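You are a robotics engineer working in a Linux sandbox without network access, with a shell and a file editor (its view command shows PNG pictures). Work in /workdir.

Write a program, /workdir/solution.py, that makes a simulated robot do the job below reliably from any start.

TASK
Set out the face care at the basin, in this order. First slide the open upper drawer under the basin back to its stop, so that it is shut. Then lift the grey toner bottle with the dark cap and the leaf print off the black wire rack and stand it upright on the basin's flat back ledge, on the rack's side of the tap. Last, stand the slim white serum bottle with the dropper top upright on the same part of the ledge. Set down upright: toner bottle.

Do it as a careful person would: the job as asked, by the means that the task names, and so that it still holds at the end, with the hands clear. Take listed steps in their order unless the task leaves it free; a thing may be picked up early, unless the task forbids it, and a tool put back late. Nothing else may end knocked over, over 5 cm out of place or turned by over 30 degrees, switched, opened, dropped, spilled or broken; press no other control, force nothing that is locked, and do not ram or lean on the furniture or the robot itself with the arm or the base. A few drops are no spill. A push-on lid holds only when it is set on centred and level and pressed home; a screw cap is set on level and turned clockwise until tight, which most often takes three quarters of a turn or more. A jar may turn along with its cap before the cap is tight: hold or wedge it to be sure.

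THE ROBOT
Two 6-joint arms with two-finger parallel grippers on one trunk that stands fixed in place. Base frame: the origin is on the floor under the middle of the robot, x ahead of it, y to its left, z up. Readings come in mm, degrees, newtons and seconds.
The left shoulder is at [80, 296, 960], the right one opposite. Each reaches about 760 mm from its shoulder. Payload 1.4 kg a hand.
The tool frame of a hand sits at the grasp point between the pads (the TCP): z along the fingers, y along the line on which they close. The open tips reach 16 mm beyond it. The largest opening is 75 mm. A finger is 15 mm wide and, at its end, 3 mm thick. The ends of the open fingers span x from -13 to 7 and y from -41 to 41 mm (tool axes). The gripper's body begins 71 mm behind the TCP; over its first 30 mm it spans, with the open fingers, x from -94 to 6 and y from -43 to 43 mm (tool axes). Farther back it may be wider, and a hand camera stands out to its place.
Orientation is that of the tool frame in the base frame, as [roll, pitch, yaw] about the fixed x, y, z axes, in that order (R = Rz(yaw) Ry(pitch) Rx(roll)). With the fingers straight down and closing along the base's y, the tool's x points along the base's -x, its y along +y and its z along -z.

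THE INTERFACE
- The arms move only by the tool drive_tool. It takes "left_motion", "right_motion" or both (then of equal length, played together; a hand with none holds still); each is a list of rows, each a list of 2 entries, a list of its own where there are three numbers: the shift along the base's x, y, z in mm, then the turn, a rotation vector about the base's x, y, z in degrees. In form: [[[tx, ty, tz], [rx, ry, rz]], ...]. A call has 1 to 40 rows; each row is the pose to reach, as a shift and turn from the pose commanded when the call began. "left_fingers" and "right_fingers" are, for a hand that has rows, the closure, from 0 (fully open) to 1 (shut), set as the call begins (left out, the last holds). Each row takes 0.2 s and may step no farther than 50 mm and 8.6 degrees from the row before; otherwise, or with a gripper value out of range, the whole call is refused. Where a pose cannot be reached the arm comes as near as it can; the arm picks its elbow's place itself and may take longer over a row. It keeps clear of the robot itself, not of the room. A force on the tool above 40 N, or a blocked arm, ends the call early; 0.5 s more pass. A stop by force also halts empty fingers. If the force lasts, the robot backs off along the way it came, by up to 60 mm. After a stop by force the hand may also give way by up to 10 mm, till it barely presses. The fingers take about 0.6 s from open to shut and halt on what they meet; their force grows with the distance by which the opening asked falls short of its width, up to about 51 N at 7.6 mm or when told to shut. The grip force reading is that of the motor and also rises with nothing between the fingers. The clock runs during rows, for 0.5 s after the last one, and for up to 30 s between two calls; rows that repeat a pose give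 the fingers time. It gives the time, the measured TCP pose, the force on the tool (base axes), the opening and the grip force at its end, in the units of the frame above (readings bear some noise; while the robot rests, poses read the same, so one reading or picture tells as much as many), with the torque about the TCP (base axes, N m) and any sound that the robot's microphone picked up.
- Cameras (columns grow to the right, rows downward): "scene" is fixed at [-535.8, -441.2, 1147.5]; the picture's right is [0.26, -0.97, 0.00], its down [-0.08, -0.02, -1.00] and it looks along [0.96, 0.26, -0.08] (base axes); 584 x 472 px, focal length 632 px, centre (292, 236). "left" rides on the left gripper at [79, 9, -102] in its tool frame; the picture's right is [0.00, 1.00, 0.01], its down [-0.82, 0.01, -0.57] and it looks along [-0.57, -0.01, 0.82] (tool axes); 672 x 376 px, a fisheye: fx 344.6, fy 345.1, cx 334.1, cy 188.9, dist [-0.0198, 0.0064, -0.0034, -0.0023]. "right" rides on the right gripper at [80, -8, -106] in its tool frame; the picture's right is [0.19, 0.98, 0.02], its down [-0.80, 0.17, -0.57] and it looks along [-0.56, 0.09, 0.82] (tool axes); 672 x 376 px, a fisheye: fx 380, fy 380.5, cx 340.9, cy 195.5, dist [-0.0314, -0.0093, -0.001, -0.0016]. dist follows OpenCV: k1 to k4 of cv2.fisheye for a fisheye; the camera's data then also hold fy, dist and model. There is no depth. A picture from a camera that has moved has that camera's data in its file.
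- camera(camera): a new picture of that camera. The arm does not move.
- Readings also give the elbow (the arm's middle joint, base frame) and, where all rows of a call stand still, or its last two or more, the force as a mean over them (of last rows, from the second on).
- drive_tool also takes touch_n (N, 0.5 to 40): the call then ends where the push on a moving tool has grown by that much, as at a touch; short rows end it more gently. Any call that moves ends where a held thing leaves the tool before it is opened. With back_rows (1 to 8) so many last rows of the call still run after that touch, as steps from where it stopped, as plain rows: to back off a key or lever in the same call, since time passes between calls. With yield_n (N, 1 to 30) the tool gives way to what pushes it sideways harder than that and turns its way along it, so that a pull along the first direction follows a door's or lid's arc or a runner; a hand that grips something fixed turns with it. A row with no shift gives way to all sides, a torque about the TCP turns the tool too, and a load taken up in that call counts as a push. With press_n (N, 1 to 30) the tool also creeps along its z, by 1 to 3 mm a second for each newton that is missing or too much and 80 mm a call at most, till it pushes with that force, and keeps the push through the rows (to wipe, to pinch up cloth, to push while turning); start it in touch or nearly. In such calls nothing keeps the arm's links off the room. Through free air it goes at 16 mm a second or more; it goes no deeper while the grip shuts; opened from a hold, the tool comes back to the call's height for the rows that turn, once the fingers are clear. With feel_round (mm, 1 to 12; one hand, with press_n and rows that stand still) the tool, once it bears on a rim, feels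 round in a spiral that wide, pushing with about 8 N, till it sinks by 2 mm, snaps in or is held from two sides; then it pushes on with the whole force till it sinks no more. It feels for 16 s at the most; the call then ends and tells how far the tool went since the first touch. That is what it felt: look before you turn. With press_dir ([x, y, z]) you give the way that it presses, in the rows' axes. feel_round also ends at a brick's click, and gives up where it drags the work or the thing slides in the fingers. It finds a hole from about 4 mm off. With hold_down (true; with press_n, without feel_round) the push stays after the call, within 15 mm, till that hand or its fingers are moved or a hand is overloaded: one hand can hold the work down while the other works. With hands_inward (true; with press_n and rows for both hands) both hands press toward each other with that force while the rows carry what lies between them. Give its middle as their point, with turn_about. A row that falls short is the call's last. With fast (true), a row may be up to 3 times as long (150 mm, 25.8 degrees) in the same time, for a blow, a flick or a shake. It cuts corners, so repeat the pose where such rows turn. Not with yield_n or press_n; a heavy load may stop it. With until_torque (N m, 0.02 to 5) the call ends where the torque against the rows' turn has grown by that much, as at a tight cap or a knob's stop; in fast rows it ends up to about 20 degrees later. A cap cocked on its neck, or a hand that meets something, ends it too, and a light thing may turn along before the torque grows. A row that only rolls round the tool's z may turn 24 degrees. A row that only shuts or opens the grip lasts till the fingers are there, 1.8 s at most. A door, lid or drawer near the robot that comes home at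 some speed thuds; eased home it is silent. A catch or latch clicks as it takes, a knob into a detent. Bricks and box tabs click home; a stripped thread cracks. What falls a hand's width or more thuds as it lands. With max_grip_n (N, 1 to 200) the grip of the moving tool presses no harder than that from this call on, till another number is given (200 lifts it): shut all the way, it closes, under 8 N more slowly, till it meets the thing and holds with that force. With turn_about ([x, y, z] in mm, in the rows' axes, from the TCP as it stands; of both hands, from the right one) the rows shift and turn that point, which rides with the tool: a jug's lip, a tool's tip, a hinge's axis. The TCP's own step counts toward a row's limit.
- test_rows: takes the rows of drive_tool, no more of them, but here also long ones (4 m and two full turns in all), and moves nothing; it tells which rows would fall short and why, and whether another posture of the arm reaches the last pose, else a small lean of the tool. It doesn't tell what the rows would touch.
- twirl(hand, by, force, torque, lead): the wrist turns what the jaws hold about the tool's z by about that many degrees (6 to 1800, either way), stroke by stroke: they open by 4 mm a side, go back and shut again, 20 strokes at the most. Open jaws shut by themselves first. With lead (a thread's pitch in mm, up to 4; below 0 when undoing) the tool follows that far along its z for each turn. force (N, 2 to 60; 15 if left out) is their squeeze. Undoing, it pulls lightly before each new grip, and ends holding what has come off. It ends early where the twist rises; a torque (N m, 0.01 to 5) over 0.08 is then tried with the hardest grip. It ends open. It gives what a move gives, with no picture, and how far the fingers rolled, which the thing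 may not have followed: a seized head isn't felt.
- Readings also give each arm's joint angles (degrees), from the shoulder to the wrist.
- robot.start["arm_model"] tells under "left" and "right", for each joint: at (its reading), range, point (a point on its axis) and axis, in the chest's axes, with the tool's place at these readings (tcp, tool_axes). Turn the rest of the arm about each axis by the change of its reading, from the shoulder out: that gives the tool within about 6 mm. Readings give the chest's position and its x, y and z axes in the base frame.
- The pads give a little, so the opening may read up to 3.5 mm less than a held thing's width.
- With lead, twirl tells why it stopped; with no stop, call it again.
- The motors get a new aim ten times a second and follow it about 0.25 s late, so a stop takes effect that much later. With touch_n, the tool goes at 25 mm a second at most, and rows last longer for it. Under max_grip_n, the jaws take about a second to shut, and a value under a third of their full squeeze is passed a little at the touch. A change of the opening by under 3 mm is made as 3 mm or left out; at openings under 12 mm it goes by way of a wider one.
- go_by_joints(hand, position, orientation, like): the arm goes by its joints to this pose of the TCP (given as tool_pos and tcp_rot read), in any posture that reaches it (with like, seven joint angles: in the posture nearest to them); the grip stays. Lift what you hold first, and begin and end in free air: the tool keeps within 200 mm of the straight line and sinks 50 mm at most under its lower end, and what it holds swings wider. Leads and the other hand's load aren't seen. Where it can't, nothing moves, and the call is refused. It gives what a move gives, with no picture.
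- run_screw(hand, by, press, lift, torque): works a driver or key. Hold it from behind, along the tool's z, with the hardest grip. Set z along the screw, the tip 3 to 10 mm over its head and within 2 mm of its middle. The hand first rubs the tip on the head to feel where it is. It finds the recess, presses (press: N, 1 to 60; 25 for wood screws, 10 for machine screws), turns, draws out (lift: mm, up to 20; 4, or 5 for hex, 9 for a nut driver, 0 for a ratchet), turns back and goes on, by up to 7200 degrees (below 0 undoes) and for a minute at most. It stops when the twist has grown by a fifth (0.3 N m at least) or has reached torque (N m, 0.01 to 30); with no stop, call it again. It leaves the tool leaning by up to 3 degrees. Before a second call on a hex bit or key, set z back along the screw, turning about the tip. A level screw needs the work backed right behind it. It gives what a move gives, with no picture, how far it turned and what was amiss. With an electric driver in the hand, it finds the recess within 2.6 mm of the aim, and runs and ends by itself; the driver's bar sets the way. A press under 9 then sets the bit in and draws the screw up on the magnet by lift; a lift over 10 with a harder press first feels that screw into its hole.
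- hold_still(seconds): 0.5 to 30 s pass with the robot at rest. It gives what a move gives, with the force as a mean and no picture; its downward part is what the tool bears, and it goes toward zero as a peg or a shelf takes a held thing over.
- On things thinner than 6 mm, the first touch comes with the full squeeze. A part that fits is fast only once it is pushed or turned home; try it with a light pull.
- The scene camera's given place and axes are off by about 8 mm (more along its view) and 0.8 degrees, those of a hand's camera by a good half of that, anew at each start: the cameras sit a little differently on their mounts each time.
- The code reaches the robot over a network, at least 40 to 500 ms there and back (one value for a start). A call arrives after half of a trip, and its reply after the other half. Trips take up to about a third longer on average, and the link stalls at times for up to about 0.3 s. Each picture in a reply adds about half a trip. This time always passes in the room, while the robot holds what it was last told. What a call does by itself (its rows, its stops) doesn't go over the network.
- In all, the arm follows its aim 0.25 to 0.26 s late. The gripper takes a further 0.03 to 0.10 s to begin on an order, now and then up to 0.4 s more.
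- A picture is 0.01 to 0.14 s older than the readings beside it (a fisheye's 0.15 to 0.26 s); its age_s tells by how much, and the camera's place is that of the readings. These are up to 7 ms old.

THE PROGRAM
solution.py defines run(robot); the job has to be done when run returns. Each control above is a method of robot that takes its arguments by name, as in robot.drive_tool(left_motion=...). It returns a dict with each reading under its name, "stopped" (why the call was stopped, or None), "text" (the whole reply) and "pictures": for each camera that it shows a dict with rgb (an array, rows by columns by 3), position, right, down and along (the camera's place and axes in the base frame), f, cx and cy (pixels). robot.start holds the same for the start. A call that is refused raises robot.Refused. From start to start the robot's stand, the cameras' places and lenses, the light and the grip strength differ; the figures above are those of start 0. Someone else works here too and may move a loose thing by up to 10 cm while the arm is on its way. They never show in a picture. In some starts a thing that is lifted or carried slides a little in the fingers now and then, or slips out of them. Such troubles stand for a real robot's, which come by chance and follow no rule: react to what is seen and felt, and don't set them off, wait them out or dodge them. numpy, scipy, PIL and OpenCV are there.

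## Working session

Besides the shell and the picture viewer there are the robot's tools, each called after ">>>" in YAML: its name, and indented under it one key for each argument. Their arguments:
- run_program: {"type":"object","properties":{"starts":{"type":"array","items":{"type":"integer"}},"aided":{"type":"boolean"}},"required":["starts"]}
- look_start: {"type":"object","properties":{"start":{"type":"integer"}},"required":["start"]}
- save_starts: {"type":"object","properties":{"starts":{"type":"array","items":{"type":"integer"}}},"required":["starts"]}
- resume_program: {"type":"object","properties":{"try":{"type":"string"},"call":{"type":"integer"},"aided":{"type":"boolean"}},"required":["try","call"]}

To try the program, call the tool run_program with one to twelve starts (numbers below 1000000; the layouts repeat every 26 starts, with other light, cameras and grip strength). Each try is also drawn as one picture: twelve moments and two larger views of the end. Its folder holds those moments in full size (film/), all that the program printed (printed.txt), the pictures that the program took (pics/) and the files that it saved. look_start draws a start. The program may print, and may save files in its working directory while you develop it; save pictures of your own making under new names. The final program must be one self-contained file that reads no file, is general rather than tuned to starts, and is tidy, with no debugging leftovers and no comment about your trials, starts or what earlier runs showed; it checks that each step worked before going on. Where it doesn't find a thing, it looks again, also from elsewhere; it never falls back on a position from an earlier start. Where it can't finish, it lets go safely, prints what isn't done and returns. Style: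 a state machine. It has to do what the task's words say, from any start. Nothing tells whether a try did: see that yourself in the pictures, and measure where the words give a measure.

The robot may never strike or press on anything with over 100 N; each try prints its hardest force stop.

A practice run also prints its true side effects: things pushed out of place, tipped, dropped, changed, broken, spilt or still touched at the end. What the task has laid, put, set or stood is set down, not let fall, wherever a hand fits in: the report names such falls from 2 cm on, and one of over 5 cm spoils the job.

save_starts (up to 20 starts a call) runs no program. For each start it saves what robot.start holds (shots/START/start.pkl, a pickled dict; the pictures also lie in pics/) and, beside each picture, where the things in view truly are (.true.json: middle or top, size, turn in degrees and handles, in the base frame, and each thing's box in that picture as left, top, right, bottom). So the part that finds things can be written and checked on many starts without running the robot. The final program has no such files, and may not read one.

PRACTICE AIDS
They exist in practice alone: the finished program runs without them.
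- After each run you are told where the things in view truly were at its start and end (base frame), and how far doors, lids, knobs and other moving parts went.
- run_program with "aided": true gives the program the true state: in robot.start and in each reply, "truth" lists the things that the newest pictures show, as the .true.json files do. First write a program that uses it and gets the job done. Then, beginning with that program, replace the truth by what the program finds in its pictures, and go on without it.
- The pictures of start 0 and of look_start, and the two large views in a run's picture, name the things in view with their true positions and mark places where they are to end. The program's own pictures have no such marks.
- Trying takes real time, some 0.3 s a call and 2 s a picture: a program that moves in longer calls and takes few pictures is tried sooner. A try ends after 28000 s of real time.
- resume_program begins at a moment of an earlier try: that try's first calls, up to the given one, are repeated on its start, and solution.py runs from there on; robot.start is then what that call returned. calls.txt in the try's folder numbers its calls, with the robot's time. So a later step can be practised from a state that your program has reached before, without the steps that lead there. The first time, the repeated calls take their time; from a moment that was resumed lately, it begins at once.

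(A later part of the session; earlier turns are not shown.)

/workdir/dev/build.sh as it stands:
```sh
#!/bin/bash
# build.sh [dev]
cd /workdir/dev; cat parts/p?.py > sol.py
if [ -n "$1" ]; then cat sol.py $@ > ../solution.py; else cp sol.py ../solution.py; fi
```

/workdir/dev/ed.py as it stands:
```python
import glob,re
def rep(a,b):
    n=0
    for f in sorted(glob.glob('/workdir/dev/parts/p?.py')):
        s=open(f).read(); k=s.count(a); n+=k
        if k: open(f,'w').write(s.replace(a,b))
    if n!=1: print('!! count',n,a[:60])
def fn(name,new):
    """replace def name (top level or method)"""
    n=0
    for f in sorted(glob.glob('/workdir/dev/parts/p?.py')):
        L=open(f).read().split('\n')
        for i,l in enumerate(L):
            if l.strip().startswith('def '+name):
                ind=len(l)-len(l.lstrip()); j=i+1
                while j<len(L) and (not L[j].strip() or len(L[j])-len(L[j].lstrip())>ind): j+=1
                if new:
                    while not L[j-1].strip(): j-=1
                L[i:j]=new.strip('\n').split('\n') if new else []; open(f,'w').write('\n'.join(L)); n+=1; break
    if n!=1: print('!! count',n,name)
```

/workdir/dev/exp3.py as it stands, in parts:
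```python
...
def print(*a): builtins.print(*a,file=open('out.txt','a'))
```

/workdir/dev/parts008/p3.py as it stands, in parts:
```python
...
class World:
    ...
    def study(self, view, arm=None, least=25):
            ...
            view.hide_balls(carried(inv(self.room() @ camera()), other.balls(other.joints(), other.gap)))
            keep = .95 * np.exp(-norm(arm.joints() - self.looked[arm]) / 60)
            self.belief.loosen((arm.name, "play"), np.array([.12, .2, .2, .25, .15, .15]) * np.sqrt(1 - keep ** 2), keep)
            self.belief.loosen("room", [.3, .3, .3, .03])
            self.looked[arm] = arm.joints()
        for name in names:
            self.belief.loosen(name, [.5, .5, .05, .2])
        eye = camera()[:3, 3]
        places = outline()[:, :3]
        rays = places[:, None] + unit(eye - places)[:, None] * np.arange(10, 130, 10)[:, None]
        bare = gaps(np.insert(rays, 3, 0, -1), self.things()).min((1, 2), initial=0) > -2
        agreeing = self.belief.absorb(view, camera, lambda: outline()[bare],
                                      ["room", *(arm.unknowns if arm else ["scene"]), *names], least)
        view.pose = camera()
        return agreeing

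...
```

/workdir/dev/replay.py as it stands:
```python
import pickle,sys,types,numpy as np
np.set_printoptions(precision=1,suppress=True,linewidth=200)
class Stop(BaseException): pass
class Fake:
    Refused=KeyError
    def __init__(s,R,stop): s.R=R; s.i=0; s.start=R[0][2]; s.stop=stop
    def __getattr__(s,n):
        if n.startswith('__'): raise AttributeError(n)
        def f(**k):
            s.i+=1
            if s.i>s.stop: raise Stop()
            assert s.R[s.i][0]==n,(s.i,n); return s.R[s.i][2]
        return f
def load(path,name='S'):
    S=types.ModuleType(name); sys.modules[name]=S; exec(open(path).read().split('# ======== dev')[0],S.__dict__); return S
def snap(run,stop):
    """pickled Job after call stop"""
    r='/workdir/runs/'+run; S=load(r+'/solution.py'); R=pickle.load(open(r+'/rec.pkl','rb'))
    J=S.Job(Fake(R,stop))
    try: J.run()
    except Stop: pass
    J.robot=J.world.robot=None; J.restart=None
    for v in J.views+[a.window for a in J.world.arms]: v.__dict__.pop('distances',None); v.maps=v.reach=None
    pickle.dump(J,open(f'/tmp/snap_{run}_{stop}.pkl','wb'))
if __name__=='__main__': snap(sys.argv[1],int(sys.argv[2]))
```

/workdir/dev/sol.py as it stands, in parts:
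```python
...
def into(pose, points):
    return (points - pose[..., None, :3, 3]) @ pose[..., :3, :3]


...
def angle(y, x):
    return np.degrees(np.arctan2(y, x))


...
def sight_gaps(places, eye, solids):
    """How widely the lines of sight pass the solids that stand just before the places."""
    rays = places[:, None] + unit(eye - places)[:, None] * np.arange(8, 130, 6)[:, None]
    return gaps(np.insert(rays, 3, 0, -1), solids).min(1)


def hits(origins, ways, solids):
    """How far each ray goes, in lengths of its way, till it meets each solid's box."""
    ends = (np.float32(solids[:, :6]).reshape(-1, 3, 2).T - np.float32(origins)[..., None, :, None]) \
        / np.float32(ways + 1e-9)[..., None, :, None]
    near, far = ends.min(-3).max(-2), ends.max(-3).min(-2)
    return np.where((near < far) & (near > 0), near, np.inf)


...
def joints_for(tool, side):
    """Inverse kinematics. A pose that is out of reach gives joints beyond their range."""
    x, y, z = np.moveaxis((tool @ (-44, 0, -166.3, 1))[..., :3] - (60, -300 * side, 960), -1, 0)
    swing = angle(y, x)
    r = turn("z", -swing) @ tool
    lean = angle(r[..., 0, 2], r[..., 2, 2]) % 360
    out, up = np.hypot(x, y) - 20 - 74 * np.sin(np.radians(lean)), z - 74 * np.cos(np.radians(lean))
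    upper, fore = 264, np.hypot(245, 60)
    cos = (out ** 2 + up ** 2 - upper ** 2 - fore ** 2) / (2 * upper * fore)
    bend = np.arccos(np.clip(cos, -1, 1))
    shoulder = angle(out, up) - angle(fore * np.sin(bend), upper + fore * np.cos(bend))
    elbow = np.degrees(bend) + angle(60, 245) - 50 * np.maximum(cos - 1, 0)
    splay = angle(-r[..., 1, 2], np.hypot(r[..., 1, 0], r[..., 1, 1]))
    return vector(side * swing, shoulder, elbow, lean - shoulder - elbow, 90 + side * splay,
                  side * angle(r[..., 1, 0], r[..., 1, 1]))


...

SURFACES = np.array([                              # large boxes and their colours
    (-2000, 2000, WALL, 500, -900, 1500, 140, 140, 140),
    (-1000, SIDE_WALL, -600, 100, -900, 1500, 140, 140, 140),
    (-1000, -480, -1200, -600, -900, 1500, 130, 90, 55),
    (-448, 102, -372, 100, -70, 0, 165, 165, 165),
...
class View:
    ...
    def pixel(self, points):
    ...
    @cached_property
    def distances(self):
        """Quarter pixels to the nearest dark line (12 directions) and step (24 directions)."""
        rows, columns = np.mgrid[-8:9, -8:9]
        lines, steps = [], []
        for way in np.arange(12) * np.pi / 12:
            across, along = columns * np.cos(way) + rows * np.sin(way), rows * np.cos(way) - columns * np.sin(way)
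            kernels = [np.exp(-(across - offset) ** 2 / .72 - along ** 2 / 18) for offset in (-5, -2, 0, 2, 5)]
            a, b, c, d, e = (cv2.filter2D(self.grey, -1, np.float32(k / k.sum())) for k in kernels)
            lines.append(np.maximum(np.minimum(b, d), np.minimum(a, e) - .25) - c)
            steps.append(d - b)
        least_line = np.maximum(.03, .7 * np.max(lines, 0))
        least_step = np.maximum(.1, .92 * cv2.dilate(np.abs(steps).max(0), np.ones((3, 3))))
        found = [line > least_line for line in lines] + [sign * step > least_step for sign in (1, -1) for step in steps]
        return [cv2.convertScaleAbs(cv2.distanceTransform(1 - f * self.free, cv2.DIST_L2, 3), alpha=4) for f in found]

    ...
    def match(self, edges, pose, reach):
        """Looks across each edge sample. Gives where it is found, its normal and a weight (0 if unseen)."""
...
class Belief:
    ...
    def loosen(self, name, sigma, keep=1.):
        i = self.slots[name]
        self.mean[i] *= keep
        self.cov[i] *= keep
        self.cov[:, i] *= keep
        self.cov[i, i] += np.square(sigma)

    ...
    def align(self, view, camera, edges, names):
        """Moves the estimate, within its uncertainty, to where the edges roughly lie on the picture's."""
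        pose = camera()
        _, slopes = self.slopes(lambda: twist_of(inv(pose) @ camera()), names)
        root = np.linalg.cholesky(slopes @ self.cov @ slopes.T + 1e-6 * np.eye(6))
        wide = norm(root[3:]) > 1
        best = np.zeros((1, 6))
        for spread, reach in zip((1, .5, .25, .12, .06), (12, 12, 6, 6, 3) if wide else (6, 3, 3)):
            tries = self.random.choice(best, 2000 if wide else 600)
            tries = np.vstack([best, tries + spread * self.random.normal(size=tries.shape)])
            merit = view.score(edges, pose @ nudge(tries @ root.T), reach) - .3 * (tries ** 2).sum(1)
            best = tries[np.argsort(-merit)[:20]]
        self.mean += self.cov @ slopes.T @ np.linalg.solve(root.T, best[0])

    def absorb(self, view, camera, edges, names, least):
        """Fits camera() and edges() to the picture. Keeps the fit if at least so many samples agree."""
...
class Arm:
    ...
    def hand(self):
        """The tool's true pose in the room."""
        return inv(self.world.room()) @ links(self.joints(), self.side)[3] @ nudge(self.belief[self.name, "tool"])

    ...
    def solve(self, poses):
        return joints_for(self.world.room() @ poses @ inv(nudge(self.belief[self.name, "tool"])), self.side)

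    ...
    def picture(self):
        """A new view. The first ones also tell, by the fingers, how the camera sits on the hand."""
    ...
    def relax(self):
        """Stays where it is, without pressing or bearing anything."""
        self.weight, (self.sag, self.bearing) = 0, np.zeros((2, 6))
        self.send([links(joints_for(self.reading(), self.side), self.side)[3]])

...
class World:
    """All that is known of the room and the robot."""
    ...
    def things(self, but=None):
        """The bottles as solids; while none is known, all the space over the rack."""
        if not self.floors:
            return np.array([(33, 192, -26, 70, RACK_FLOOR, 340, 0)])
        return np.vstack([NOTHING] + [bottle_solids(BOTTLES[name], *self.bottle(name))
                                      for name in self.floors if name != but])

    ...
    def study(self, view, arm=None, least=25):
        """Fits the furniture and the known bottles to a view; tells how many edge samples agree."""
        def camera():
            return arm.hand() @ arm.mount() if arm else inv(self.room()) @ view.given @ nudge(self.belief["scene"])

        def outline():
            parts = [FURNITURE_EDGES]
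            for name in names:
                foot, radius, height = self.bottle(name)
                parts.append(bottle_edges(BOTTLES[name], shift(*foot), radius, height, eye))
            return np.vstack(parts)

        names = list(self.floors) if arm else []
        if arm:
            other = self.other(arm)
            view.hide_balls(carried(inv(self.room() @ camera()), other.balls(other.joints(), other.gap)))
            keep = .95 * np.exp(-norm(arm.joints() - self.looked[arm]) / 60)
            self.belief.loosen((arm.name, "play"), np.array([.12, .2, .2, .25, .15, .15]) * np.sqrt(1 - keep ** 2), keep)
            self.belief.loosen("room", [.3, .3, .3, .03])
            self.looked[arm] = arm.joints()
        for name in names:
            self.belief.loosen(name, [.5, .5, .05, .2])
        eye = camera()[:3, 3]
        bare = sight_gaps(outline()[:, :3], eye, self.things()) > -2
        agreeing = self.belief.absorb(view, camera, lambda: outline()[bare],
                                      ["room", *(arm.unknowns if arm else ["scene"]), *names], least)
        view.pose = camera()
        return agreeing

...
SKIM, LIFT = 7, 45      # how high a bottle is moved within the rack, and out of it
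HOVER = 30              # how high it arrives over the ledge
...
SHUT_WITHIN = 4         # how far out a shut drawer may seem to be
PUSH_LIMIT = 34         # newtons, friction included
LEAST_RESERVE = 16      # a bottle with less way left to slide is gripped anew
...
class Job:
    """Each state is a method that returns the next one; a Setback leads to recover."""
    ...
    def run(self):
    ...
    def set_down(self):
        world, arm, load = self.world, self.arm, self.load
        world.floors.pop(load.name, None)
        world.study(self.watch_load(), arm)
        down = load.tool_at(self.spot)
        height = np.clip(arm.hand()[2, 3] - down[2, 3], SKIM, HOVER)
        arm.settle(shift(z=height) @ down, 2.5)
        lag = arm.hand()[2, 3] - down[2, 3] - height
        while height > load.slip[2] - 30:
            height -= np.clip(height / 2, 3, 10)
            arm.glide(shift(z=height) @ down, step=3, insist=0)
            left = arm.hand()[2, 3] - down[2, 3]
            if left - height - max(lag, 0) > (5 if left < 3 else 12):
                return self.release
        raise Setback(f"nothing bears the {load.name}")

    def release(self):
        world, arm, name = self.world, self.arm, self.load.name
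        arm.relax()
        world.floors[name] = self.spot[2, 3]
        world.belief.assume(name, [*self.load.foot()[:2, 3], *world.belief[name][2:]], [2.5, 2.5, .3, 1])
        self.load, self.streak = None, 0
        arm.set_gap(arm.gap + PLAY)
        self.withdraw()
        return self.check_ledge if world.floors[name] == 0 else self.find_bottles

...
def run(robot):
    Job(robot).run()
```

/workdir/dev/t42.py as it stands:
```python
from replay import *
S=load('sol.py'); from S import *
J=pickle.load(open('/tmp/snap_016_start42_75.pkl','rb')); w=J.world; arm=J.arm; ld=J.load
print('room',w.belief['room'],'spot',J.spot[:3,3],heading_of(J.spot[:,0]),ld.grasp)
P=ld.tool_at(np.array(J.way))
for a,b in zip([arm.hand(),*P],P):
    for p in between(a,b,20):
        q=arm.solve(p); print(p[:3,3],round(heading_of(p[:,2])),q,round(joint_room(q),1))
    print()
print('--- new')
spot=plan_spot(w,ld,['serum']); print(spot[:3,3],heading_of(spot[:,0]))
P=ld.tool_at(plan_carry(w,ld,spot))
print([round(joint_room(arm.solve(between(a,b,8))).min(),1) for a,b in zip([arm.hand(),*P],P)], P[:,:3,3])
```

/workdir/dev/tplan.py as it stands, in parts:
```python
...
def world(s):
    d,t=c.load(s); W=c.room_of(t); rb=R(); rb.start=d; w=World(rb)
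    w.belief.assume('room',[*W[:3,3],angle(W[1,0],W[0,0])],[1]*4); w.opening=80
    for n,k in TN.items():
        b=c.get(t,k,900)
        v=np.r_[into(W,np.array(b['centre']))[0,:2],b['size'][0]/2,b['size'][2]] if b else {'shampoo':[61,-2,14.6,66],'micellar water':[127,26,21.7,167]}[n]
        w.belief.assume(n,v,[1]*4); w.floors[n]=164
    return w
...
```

View /tmp/a.png

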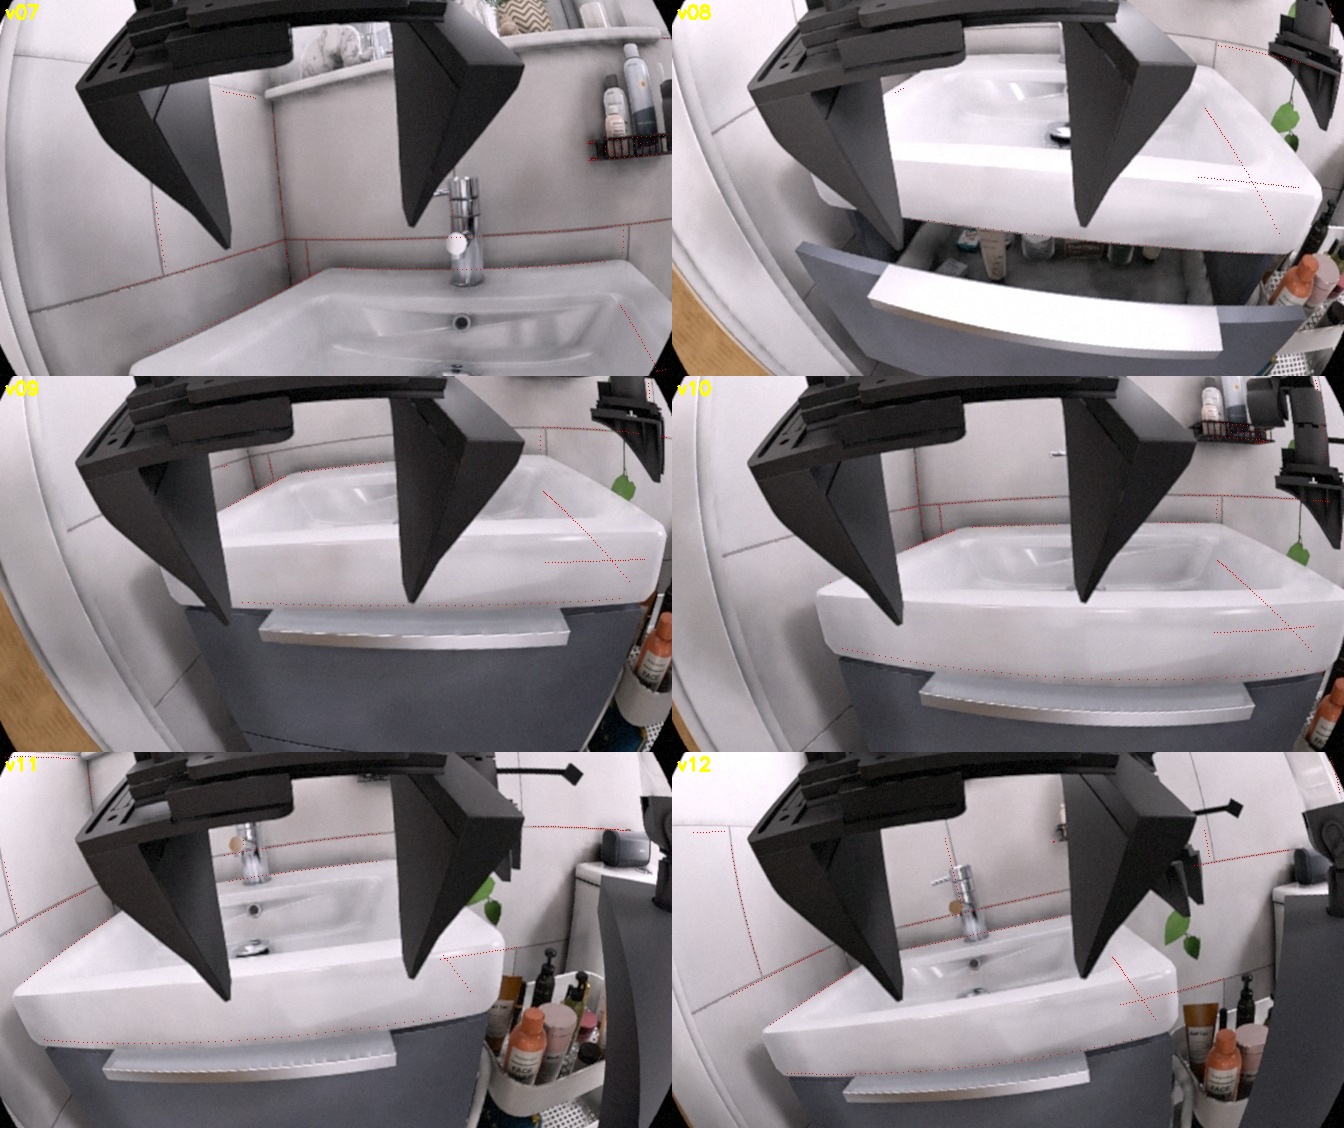

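```bash
cd /workdir/dev && mkdir -p /tmp/st && cat > grab.py <<'E'
# snapshots of (world, view, arm) before each study with an arm, up to the first survey
from replay import *
import glob,copy,os
for r in sorted(sum((glob.glob(f'/workdir/runs/{p}') for p in sys.argv[1:]),[])):
    if not os.path.exists(r+'/rec.pkl'): continue
    S=load(r+'/solution.py'); R=pickle.load(open(r+'/rec.pkl','rb')); old=S.World.study; n=[0]; seen=set()
    def study(w,view,arm=None,least=25):
        if arm and arm.name not in seen:
            seen.add(arm.name); rb=w.robot; w.robot=None
            v=copy.copy(view); v.__dict__.pop('distances',None); v.maps=v.reach=None
            pickle.dump((w,v,arm),open(f'/tmp/st/{r.split("/")[-1]}_{arm.name}.pkl','wb')); w.robot=rb
        return old(w,view,arm,least)
    S.World.study=study
    def stop(s): raise Stop()
    S.Job.push_drawer=stop
    try: S.Job(Fake(R,999)).run()
    except Stop: pass
    except Exception as e: print(r,repr(e))
E
(OMP_NUM_THREADS=1 python3 grab.py '017_*' '016_*' '013_*' & OMP_NUM_THREADS=1 python3 grab.py '014_*' '015_*'; wait); ls /tmp/st | wc -l
cat > tfit.py <<'E'
from replay import *
import glob,copy,time
S=load('sol.py'); from S import *
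for f in sorted(glob.glob(f'/tmp/st/{sys.argv[1]}.pkl'))[int(sys.argv[3])::2]:
    o=[]; H=[]; t=time.time(); w0,v,arm=pickle.load(open(f,'rb'))
    for s in range(int(sys.argv[2])):
        w,_,arm=pickle.load(open(f,'rb')); w.random=w.belief.random=np.random.default_rng(s)
        o.append(w.study(v,arm,120)); H.append(arm.hand()[:3,3])
    b=np.argmax(o); print(f[8:-4],max(o),'bad:',[(n,int(norm(h-H[b]))) for n,h in zip(o,H) if norm(h-H[b])>4],'%.1fs'%((time.time()-t)/len(o)),flush=True)
E
(OMP_NUM_THREADS=1 python3 tfit.py '*' 8 0 & OMP_NUM_THREADS=1 python3 tfit.py '*' 8 1; wait) | sort
```

```text
46
013_start15_left 341 bad: [] 0.6s
013_start15_right 421 bad: [] 0.6s
013_start17_right 311 bad: [] 0.6s
013_start19_right 330 bad: [] 0.6s
013_start2_right 442 bad: [] 0.6s
013_start4_left 363 bad: [] 0.6s
013_start4_right 384 bad: [] 0.6s
013_start9_right 324 bad: [] 0.6s
014_start28_right 432 bad: [] 0.6s
014_start31_right 380 bad: [] 0.6s
014_start32_right 338 bad: [] 0.6s
014_start34_right 383 bad: [] 0.6s
014_start35_right 316 bad: [] 0.6s
014_start36_right 363 bad: [] 0.6s
014_start37_right 378 bad: [] 0.6s
014_start39_right 368 bad: [] 0.6s
014_start40_right 337 bad: [] 0.6s
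014_start45_right 340 bad: [] 0.6s
015_start2_right 445 bad: [] 0.6s
015_start36_right 361 bad: [] 0.6s
015_start38_right 314 bad: [] 0.6s
015_start41_left 363 bad: [] 0.6s
015_start41_right 435 bad: [] 0.6s
015_start43_right 325 bad: [] 0.6s
015_start46_left 298 bad: [] 0.6s
015_start46_right 354 bad: [] 0.6s
016_start29_right 374 bad: [] 0.6s
016_start30_left 359 bad: [] 0.6s
016_start30_right 389 bad: [(308, 14), (308, 14), (308, 14)] 0.6s
016_start40_right 333 bad: [] 0.6s
016_start42_left 509 bad: [] 0.6s
016_start42_right 382 bad: [] 0.6s
016_start44_right 332 bad: [] 0.6s
016_start45_right 329 bad: [] 0.6s
017_start42_left 515 bad: [] 0.6s
017_start42_right 382 bad: [] 0.6s
017_start47_left 413 bad: [] 0.6s
017_start47_right 299 bad: [] 0.6s
017_start48_left 357 bad: [(288, 16), (287, 16), (291, 19), (286, 20)] 0.6s
017_start48_right 438 bad: [] 0.6s
017_start49_right 389 bad: [] 0.6s
017_start50_left 414 bad: [] 0.6s
017_start50_right 419 bad: [] 0.6s
017_start51_right 421 bad: [] 0.6s
017_start57_right 369 bad: [] 0.6s
017_start58_right 397 bad: [(328, 20)] 0.6s
```

```bash
cd /workdir/dev && grep -B6 -A8 "^recover" ../runs/017_start42/out.txt | cut -c1-150; N=$(grep -B3 "^recover" ../runs/017_start42/out.txt | grep -oE "^ [0-9]+" | tail -1); echo $N
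```

```text
grip
 101 t223 r 4 [64.9 29. 212.8 90.2 11.8 0.3] F [-1 1 2] g 36.40 
lift
 103 t229 r 6 [68.6 30.9 259.3 91. 11.9 0.3] F [11 -6 -6] g 36.40 foot [68.5 39.1 210.5] true[0.4 -2. 0.5] 
 v39 track 0.66 [0.8 0.1 0.8 0.7 -1.7 1.8] 1259
carry
recover
 v40 track 1.06 [1.4 -0.1 1. 0.7 -2.3 1.2] 1261
lift
 106 t236 r 3 [67.7 28.8 255.1 95.8 14.4 -0.6] F [2 -1 -3] g 36.40 tontilt 3 foot [66.9 38.3 206.9] true[0.7 -2.6 -0.9] 
 v41 track 1.11 [2. -0.1 1.7 1.1 -2.5 0.4] 1277
carry
 109 t246 r 42 [52.9 -33. 78.8 118.4 14.1 -0.9] F [6 -2 0] g 36.40 tontilt 3 foot [48. -23.8 31.2] true[2.4 -1.6 -6.2] 
set_down
 v42 track 0.85 [2.7 0.2 -1.9 0. -2.3 0.8] 1434
103
```

```bash
cd /workdir/dev && python3 replay.py 017_start42 104 && sed -i 's/016_start42_75/017_start42_104/' t42.py && python3 t42.py
```

```text
lift: the toner has slid in the fingers and is put back for a new grip
carry: the way is out of reach
room [ 686.7 -148.   838.8 -132.4] spot [-48.1 -11.4   0. ] 98.0 Grasp(cost=np.float64(2.3831430248789505), name='toner', aside=None, level=np.float64(46.183859949748665), width=np.float64(40.594549626958454), gap=np.float64(58.194549626958455), reserve=np.float64(43.0), heading=np.int64(90), pitch=np.int64(12), depth=np.int64(9))
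[ 52.8  29.1 259.7] 96 [ 20.6  46.1  43.2  22.9 145.2  18.6] 19.2
[ 37.   27.4 260. ] 101 [ 20.6  47.2  41.3  22.3 140.4  16.1] 17.3
[ 21.1  25.6 260.4] 106 [ 20.6  48.9  38.1  22.7 135.6  13.9] 14.1

[  7.6  13.2 256.3] 109 [ 21.7  48.   41.   20.  133.3  12.8] 17.0
[ -5.8   0.8 252.2] 113 [ 22.8  47.5  43.   17.7 130.9  11.7] 19.0

[-10.4  -2.4 234.6] 113 [ 23.4  47.6  46.8  14.1 131.9  12.1] 22.8
[-15.   -5.5 217. ] 112 [ 24.   48.2  49.7  10.9 132.8  12.5] 25.7
[-19.6  -8.7 199.4] 112 [ 24.6  49.1  52.    8.  133.8  13. ] 28.0
[-24.2 -11.8 181.8] 111 [ 25.2  50.3  53.7   5.4 134.7  13.4] 29.7
[-28.8 -15.  164.2] 111 [ 25.7  51.8  54.9   3.  135.6  13.9] 30.9
[-33.4 -18.1 146.6] 111 [ 26.3  53.6  55.6   0.9 136.5  14.4] 31.6
[-38.  -21.2 129.1] 110 [ 26.8  55.5  55.9  -1.  137.4  14.9] 31.9
[-42.6 -24.4 111.5] 110 [ 27.4  57.7  55.7  -2.6 138.3  15.4] 31.7
[-47.2 -27.5  93.9] 109 [ 27.9  60.1  55.1  -4.  139.2  15.9] 31.1
[-51.8 -30.7  76.3] 109 [ 28.4  62.7  54.   -5.1 140.1  16.4] 30.0

[-49.5 -25.5  77.3] 102 [ 28.8  68.2  42.1   5.  146.3  20.9] 18.1
[-47.1 -20.3  78.3] 96 [ 29.   81.5  12.7  26.2 152.2  27. ] -11.3

--- new
[ 57.7 -22.7   0. ] 119.0
[np.float64(21.6), np.float64(21.5), np.float64(24.5), np.float64(45.1), np.float64(45.9)] [[ 65.4  30.6 261.7]
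 [ 32.1  25.7 258.3]
 [ -3.2 -56.2 267.6]
 [ 16.4 -50.8  88.8]
 [ 61.9 -30.7  78.3]]
```

```bash
cd /workdir/dev && cat > e2.py <<'E'
from ed import *
rep('''    bend = np.arccos(np.clip(cos, -1, 1))
''','''    bend, beyond = np.arccos(np.clip(cos, -1, .996)), 50 * np.maximum(cos - .996, 0)
''')
rep('''    elbow = np.degrees(bend) + angle(60, 245) - 50 * np.maximum(cos - 1, 0)
''','''    elbow = np.degrees(bend) + angle(60, 245)
''')
rep('shoulder, elbow, lean - shoulder - elbow, 90','shoulder, elbow - beyond, lean - shoulder - elbow, 90')
rep('''        """Moves the estimate, within its uncertainty, to where the edges roughly lie on the picture's."""
''','''        """Moves the estimate to where the edges roughly lie on the picture's. Tells if the search was wide."""
''')
rep('''np.linalg.solve(root.T, best[0])
''','''np.linalg.solve(root.T, best[0])
        return wide
''')
fn('absorb(','''
    def refine(self, view, camera, edges, names, prior):
        """Least squares from a rough fit. Gives the number of samples that agree, the mean and the covariance."""
        certainty = inv(self.cov)
        for reach in (5, 3, 2, 2):
            found, normal, weight = view.match(edges(), camera(), reach)
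            miss, slopes = self.slopes(
                lambda: ((view.pixel(into(camera(), edges()[:, :3])) - found) * normal).sum(1), names)
            for _ in range(5):
                trust = .5 * weight / (1 + (miss / (.4 * reach)) ** 2) ** 2
                sharpness = certainty + slopes.T @ (slopes * trust[:, None])
                change = -np.linalg.solve(sharpness, slopes.T @ (trust * miss) + certainty @ (self.mean - prior))
                self.mean += change
                miss += slopes @ change
        return int(((weight > 0) & (np.abs(miss) < 1)).sum()), self.mean, inv(sharpness)

    def absorb(self, view, camera, edges, names, least):
        """Fits camera() and edges() to the picture. Keeps the best fit if at least so many samples agree."""
        prior, fits, wide = self.mean, [], False
        while len(fits) < (10 if wide else 2):
            self.mean = prior.copy()
            wide = self.align(view, camera, edges()[len(fits) % 2::2], names)
            fits.append(self.refine(view, camera, edges, names, prior))
        best = max(fits, key=lambda fit: fit[0])
        agreeing, self.mean, self.cov = best if best[0] >= least else (0, prior, self.cov)
        return agreeing
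''')
rep('''        bare = sight_gaps(outline()[:, :3], eye, self.things()) > -2
''','''        places = outline()[:, :3]
        bare = (sight_gaps(places, eye, self.things()) > -2) & (hits(eye, places - eye, WASHSTAND)[:, 0] > 1)
''')
rep('''


SURFACES = ''','''
WASHSTAND = np.array([(-440, 88, -350, 55, -900, -5, 0)])
SURFACES = ''')
rep('PUSH_LIMIT = 34 ','PUSH_LIMIT = 29 ')
rep('down[2, 3], SKIM, HOVER)','down[2, 3], 2, HOVER)')
rep('''        if arm:
            arm.relax()
''','''        if arm:
            if self.streak > 1:
                self.world.belief.loosen((arm.name, "offset"), [.5] * 6)
            arm.relax()
''')
E
python3 e2.py; ./build.sh tail.py; (OMP_NUM_THREADS=1 python3 tfit.py '01[67]*' 6 0 & OMP_NUM_THREADS=1 python3 tfit.py '01[67]*' 6 1; wait) | sort | grep -E "start(30|48|58)|\(" ; python3 - <<'E'
import pickle
R=pickle.load(open('/workdir/runs/017_start48/rec.pkl','rb'))
print([j['range'] for j in R[0][2]['arm_model']['right']['joints']] if 'joints' in R[0][2]['arm_model']['right'] else R[0][2]['arm_model']['right'].keys())
E
```

```text
016_start30_left 359 bad: [] 5.2s
016_start30_right 389 bad: [] 5.4s
017_start48_left 357 bad: [] 4.9s
017_start48_right 438 bad: [] 5.1s
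017_start58_right 397 bad: [] 4.9s
dict_keys(['at', 'range', 'point', 'axis', 'slides', 'tcp', 'tool_axes'])
```

```bash
cd /workdir && sed -n 80,85p runs/013_start2/calls.txt | cut -c1-150; printf 'def run(robot):\n    print(robot.hold_still(seconds=2)["stopped"])\n' > solution.py
```

```text
80 176.2 s drive_tool
81 176.3 s camera
82 179.8 s drive_tool
83 180.6 s drive_tool
84 182.3 s drive_tool
85 185.1 s drive_tool
```

>>> resume_program:
  try: "013_start2"
  call: 84

```text
start 2: the program ran to its end; ended at 185 s after 1 calls; force stops 0; side effects: grey toner tipped; grey toner was dropped, not set down; picture: runs/018_start2/film.png
truly, at the start (base frame, mm): upper vanity drawer middle [627.0, -63.0, 599.0], slid to 80.0 (shut 0.0, open 290.0); face toner bottle middle [654.0, -516.0, 1071.0], turned -162.0 degrees; basin ledge top [695.0, -430.0, 847.0], turned -142.0 degrees; face serum bottle middle [565.0, -535.0, 1075.0], turned -170.0 degrees; face cleanser bottle pump middle [280.0, -439.0, 700.0], slid to -0.0 (shut 0.0, open 14.0); pothos vine middle [478.0, -549.0, 834.0], turned to 0.0 degrees (shut -25.0, open 25.0); hair oil bottle pump middle [340.0, -494.0, 708.0], slid to -0.0 (shut 0.0, open 14.0); face toner bottle middle [353.0, -312.0, 625.0], turned -172.0 degrees; self tan tube middle [412.0, -397.0, 626.0], turned -167.0 degrees; hair mask jar middle [315.0, -371.0, 607.0], turned -172.0 degrees; door handle middle [578.0, 334.0, 1018.0], turned to -0.0 degrees (shut 0.0, open 40.0); oak door middle [438.0, 581.0, 995.0], turned to 9.0 degrees (shut 0.0, open 100.0); mascara middle [382.0, -465.0, 605.0], turned -142.0 degrees; face cleanser pump bottle middle [280.0, -444.0, 610.0], turned -172.0 degrees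; travel shampoo bottle middle [649.0, -462.0, 1045.0], turned -180.0 degrees; pothos vine middle [480.0, -549.0, 1103.0], turned to 0.0 degrees (shut -25.0, open 25.0)
truly, at the end (base frame, mm): upper vanity drawer middle [677.0, -126.0, 599.0], slid to -0.0 (shut 0.0, open 290.0); face toner bottle middle [660.0, -490.0, 868.0], turned -37.0 degrees; basin ledge top [695.0, -430.0, 847.0], turned -142.0 degrees; face serum bottle middle [565.0, -535.0, 1075.0], turned -170.0 degrees; travel shampoo bottle middle [649.0, -462.0, 1045.0], turned -180.0 degrees; sea shell middle [802.0, -453.0, 1245.0], turned -51.0 degrees; micellar water bottle middle [611.0, -533.0, 1095.0], turned -162.0 degrees; basin tap lever middle [835.0, -320.0, 987.0], turned to -0.0 degrees (shut 0.0, open 25.0); basin mixer collar middle [834.0, -322.0, 959.0], turned to 90.0 degrees (shut 0.0, open 90.0); marble tumbler middle [899.0, -421.0, 1267.0], turned 179.0 degrees; potted fern middle [792.0, -589.0, 1316.0], turned -170.0 degrees; votive candle middle [727.0, -637.0, 1240.0], turned -130.0 degrees; electric toothbrush middle [912.0, -425.0, 1328.0], turned 179.0 degrees; pothos vine middle [480.0, -549.0, 1103.0], turned to 0.0 degrees (shut -25.0, open 25.0); make-up pad middle [990.0, -345.0, 1221.0], its own corners [[996.0, -312.0, 1221.0], [961.0, -340.0, 1221.0], [983.0, -376.0, 1221.0], [1018.0, -350.0, 1221.0]], 100% lying open; make-up pad middle [991.0, -344.0, 1227.0], its own corners [[990.0, -311.0, 1225.0], [962.0, -345.0, 1226.0], [992.0, -379.0, 1226.0], [1020.0, -344.0, 1225.0]], 100% lying open
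truly, parts that move: upper vanity drawer slides from 0 (shut) to 290 (open) mm: 80 at the start, -0 to 80 on the way, -0 at the end; face cleanser bottle pump slides from 0 (shut) to 14 (open) mm: -0 at the start, -0 to -0 on the way, -0 at the end; pothos vine turns from -25 (shut) to 25 (open) degrees: 0 at the start, 0 to 0 on the way, 0 at the end; hair oil bottle pump slides from 0 (shut) to 14 (open) mm: -0 at the start, -0 to -0 on the way, -0 at the end; door handle turns from 0 (shut) to 40 (open) degrees: -0 at the start, -0 to -0 on the way, -0 at the end; oak door turns from 0 (shut) to 100 (open) degrees: 9 at the start, 9 to 9 on the way, 9 at the end; pothos vine turns from -25 (shut) to 25 (open) degrees: 0 at the start, 0 to 0 on the way, 0 at the end; basin tap lever turns from 0 (shut) to 25 (open) degrees: -0 at the start, -0 to -0 on the way, -0 at the end
None
```

```bash
cd /workdir/dev && ./build.sh tail.py
```

```text
(no output)
```

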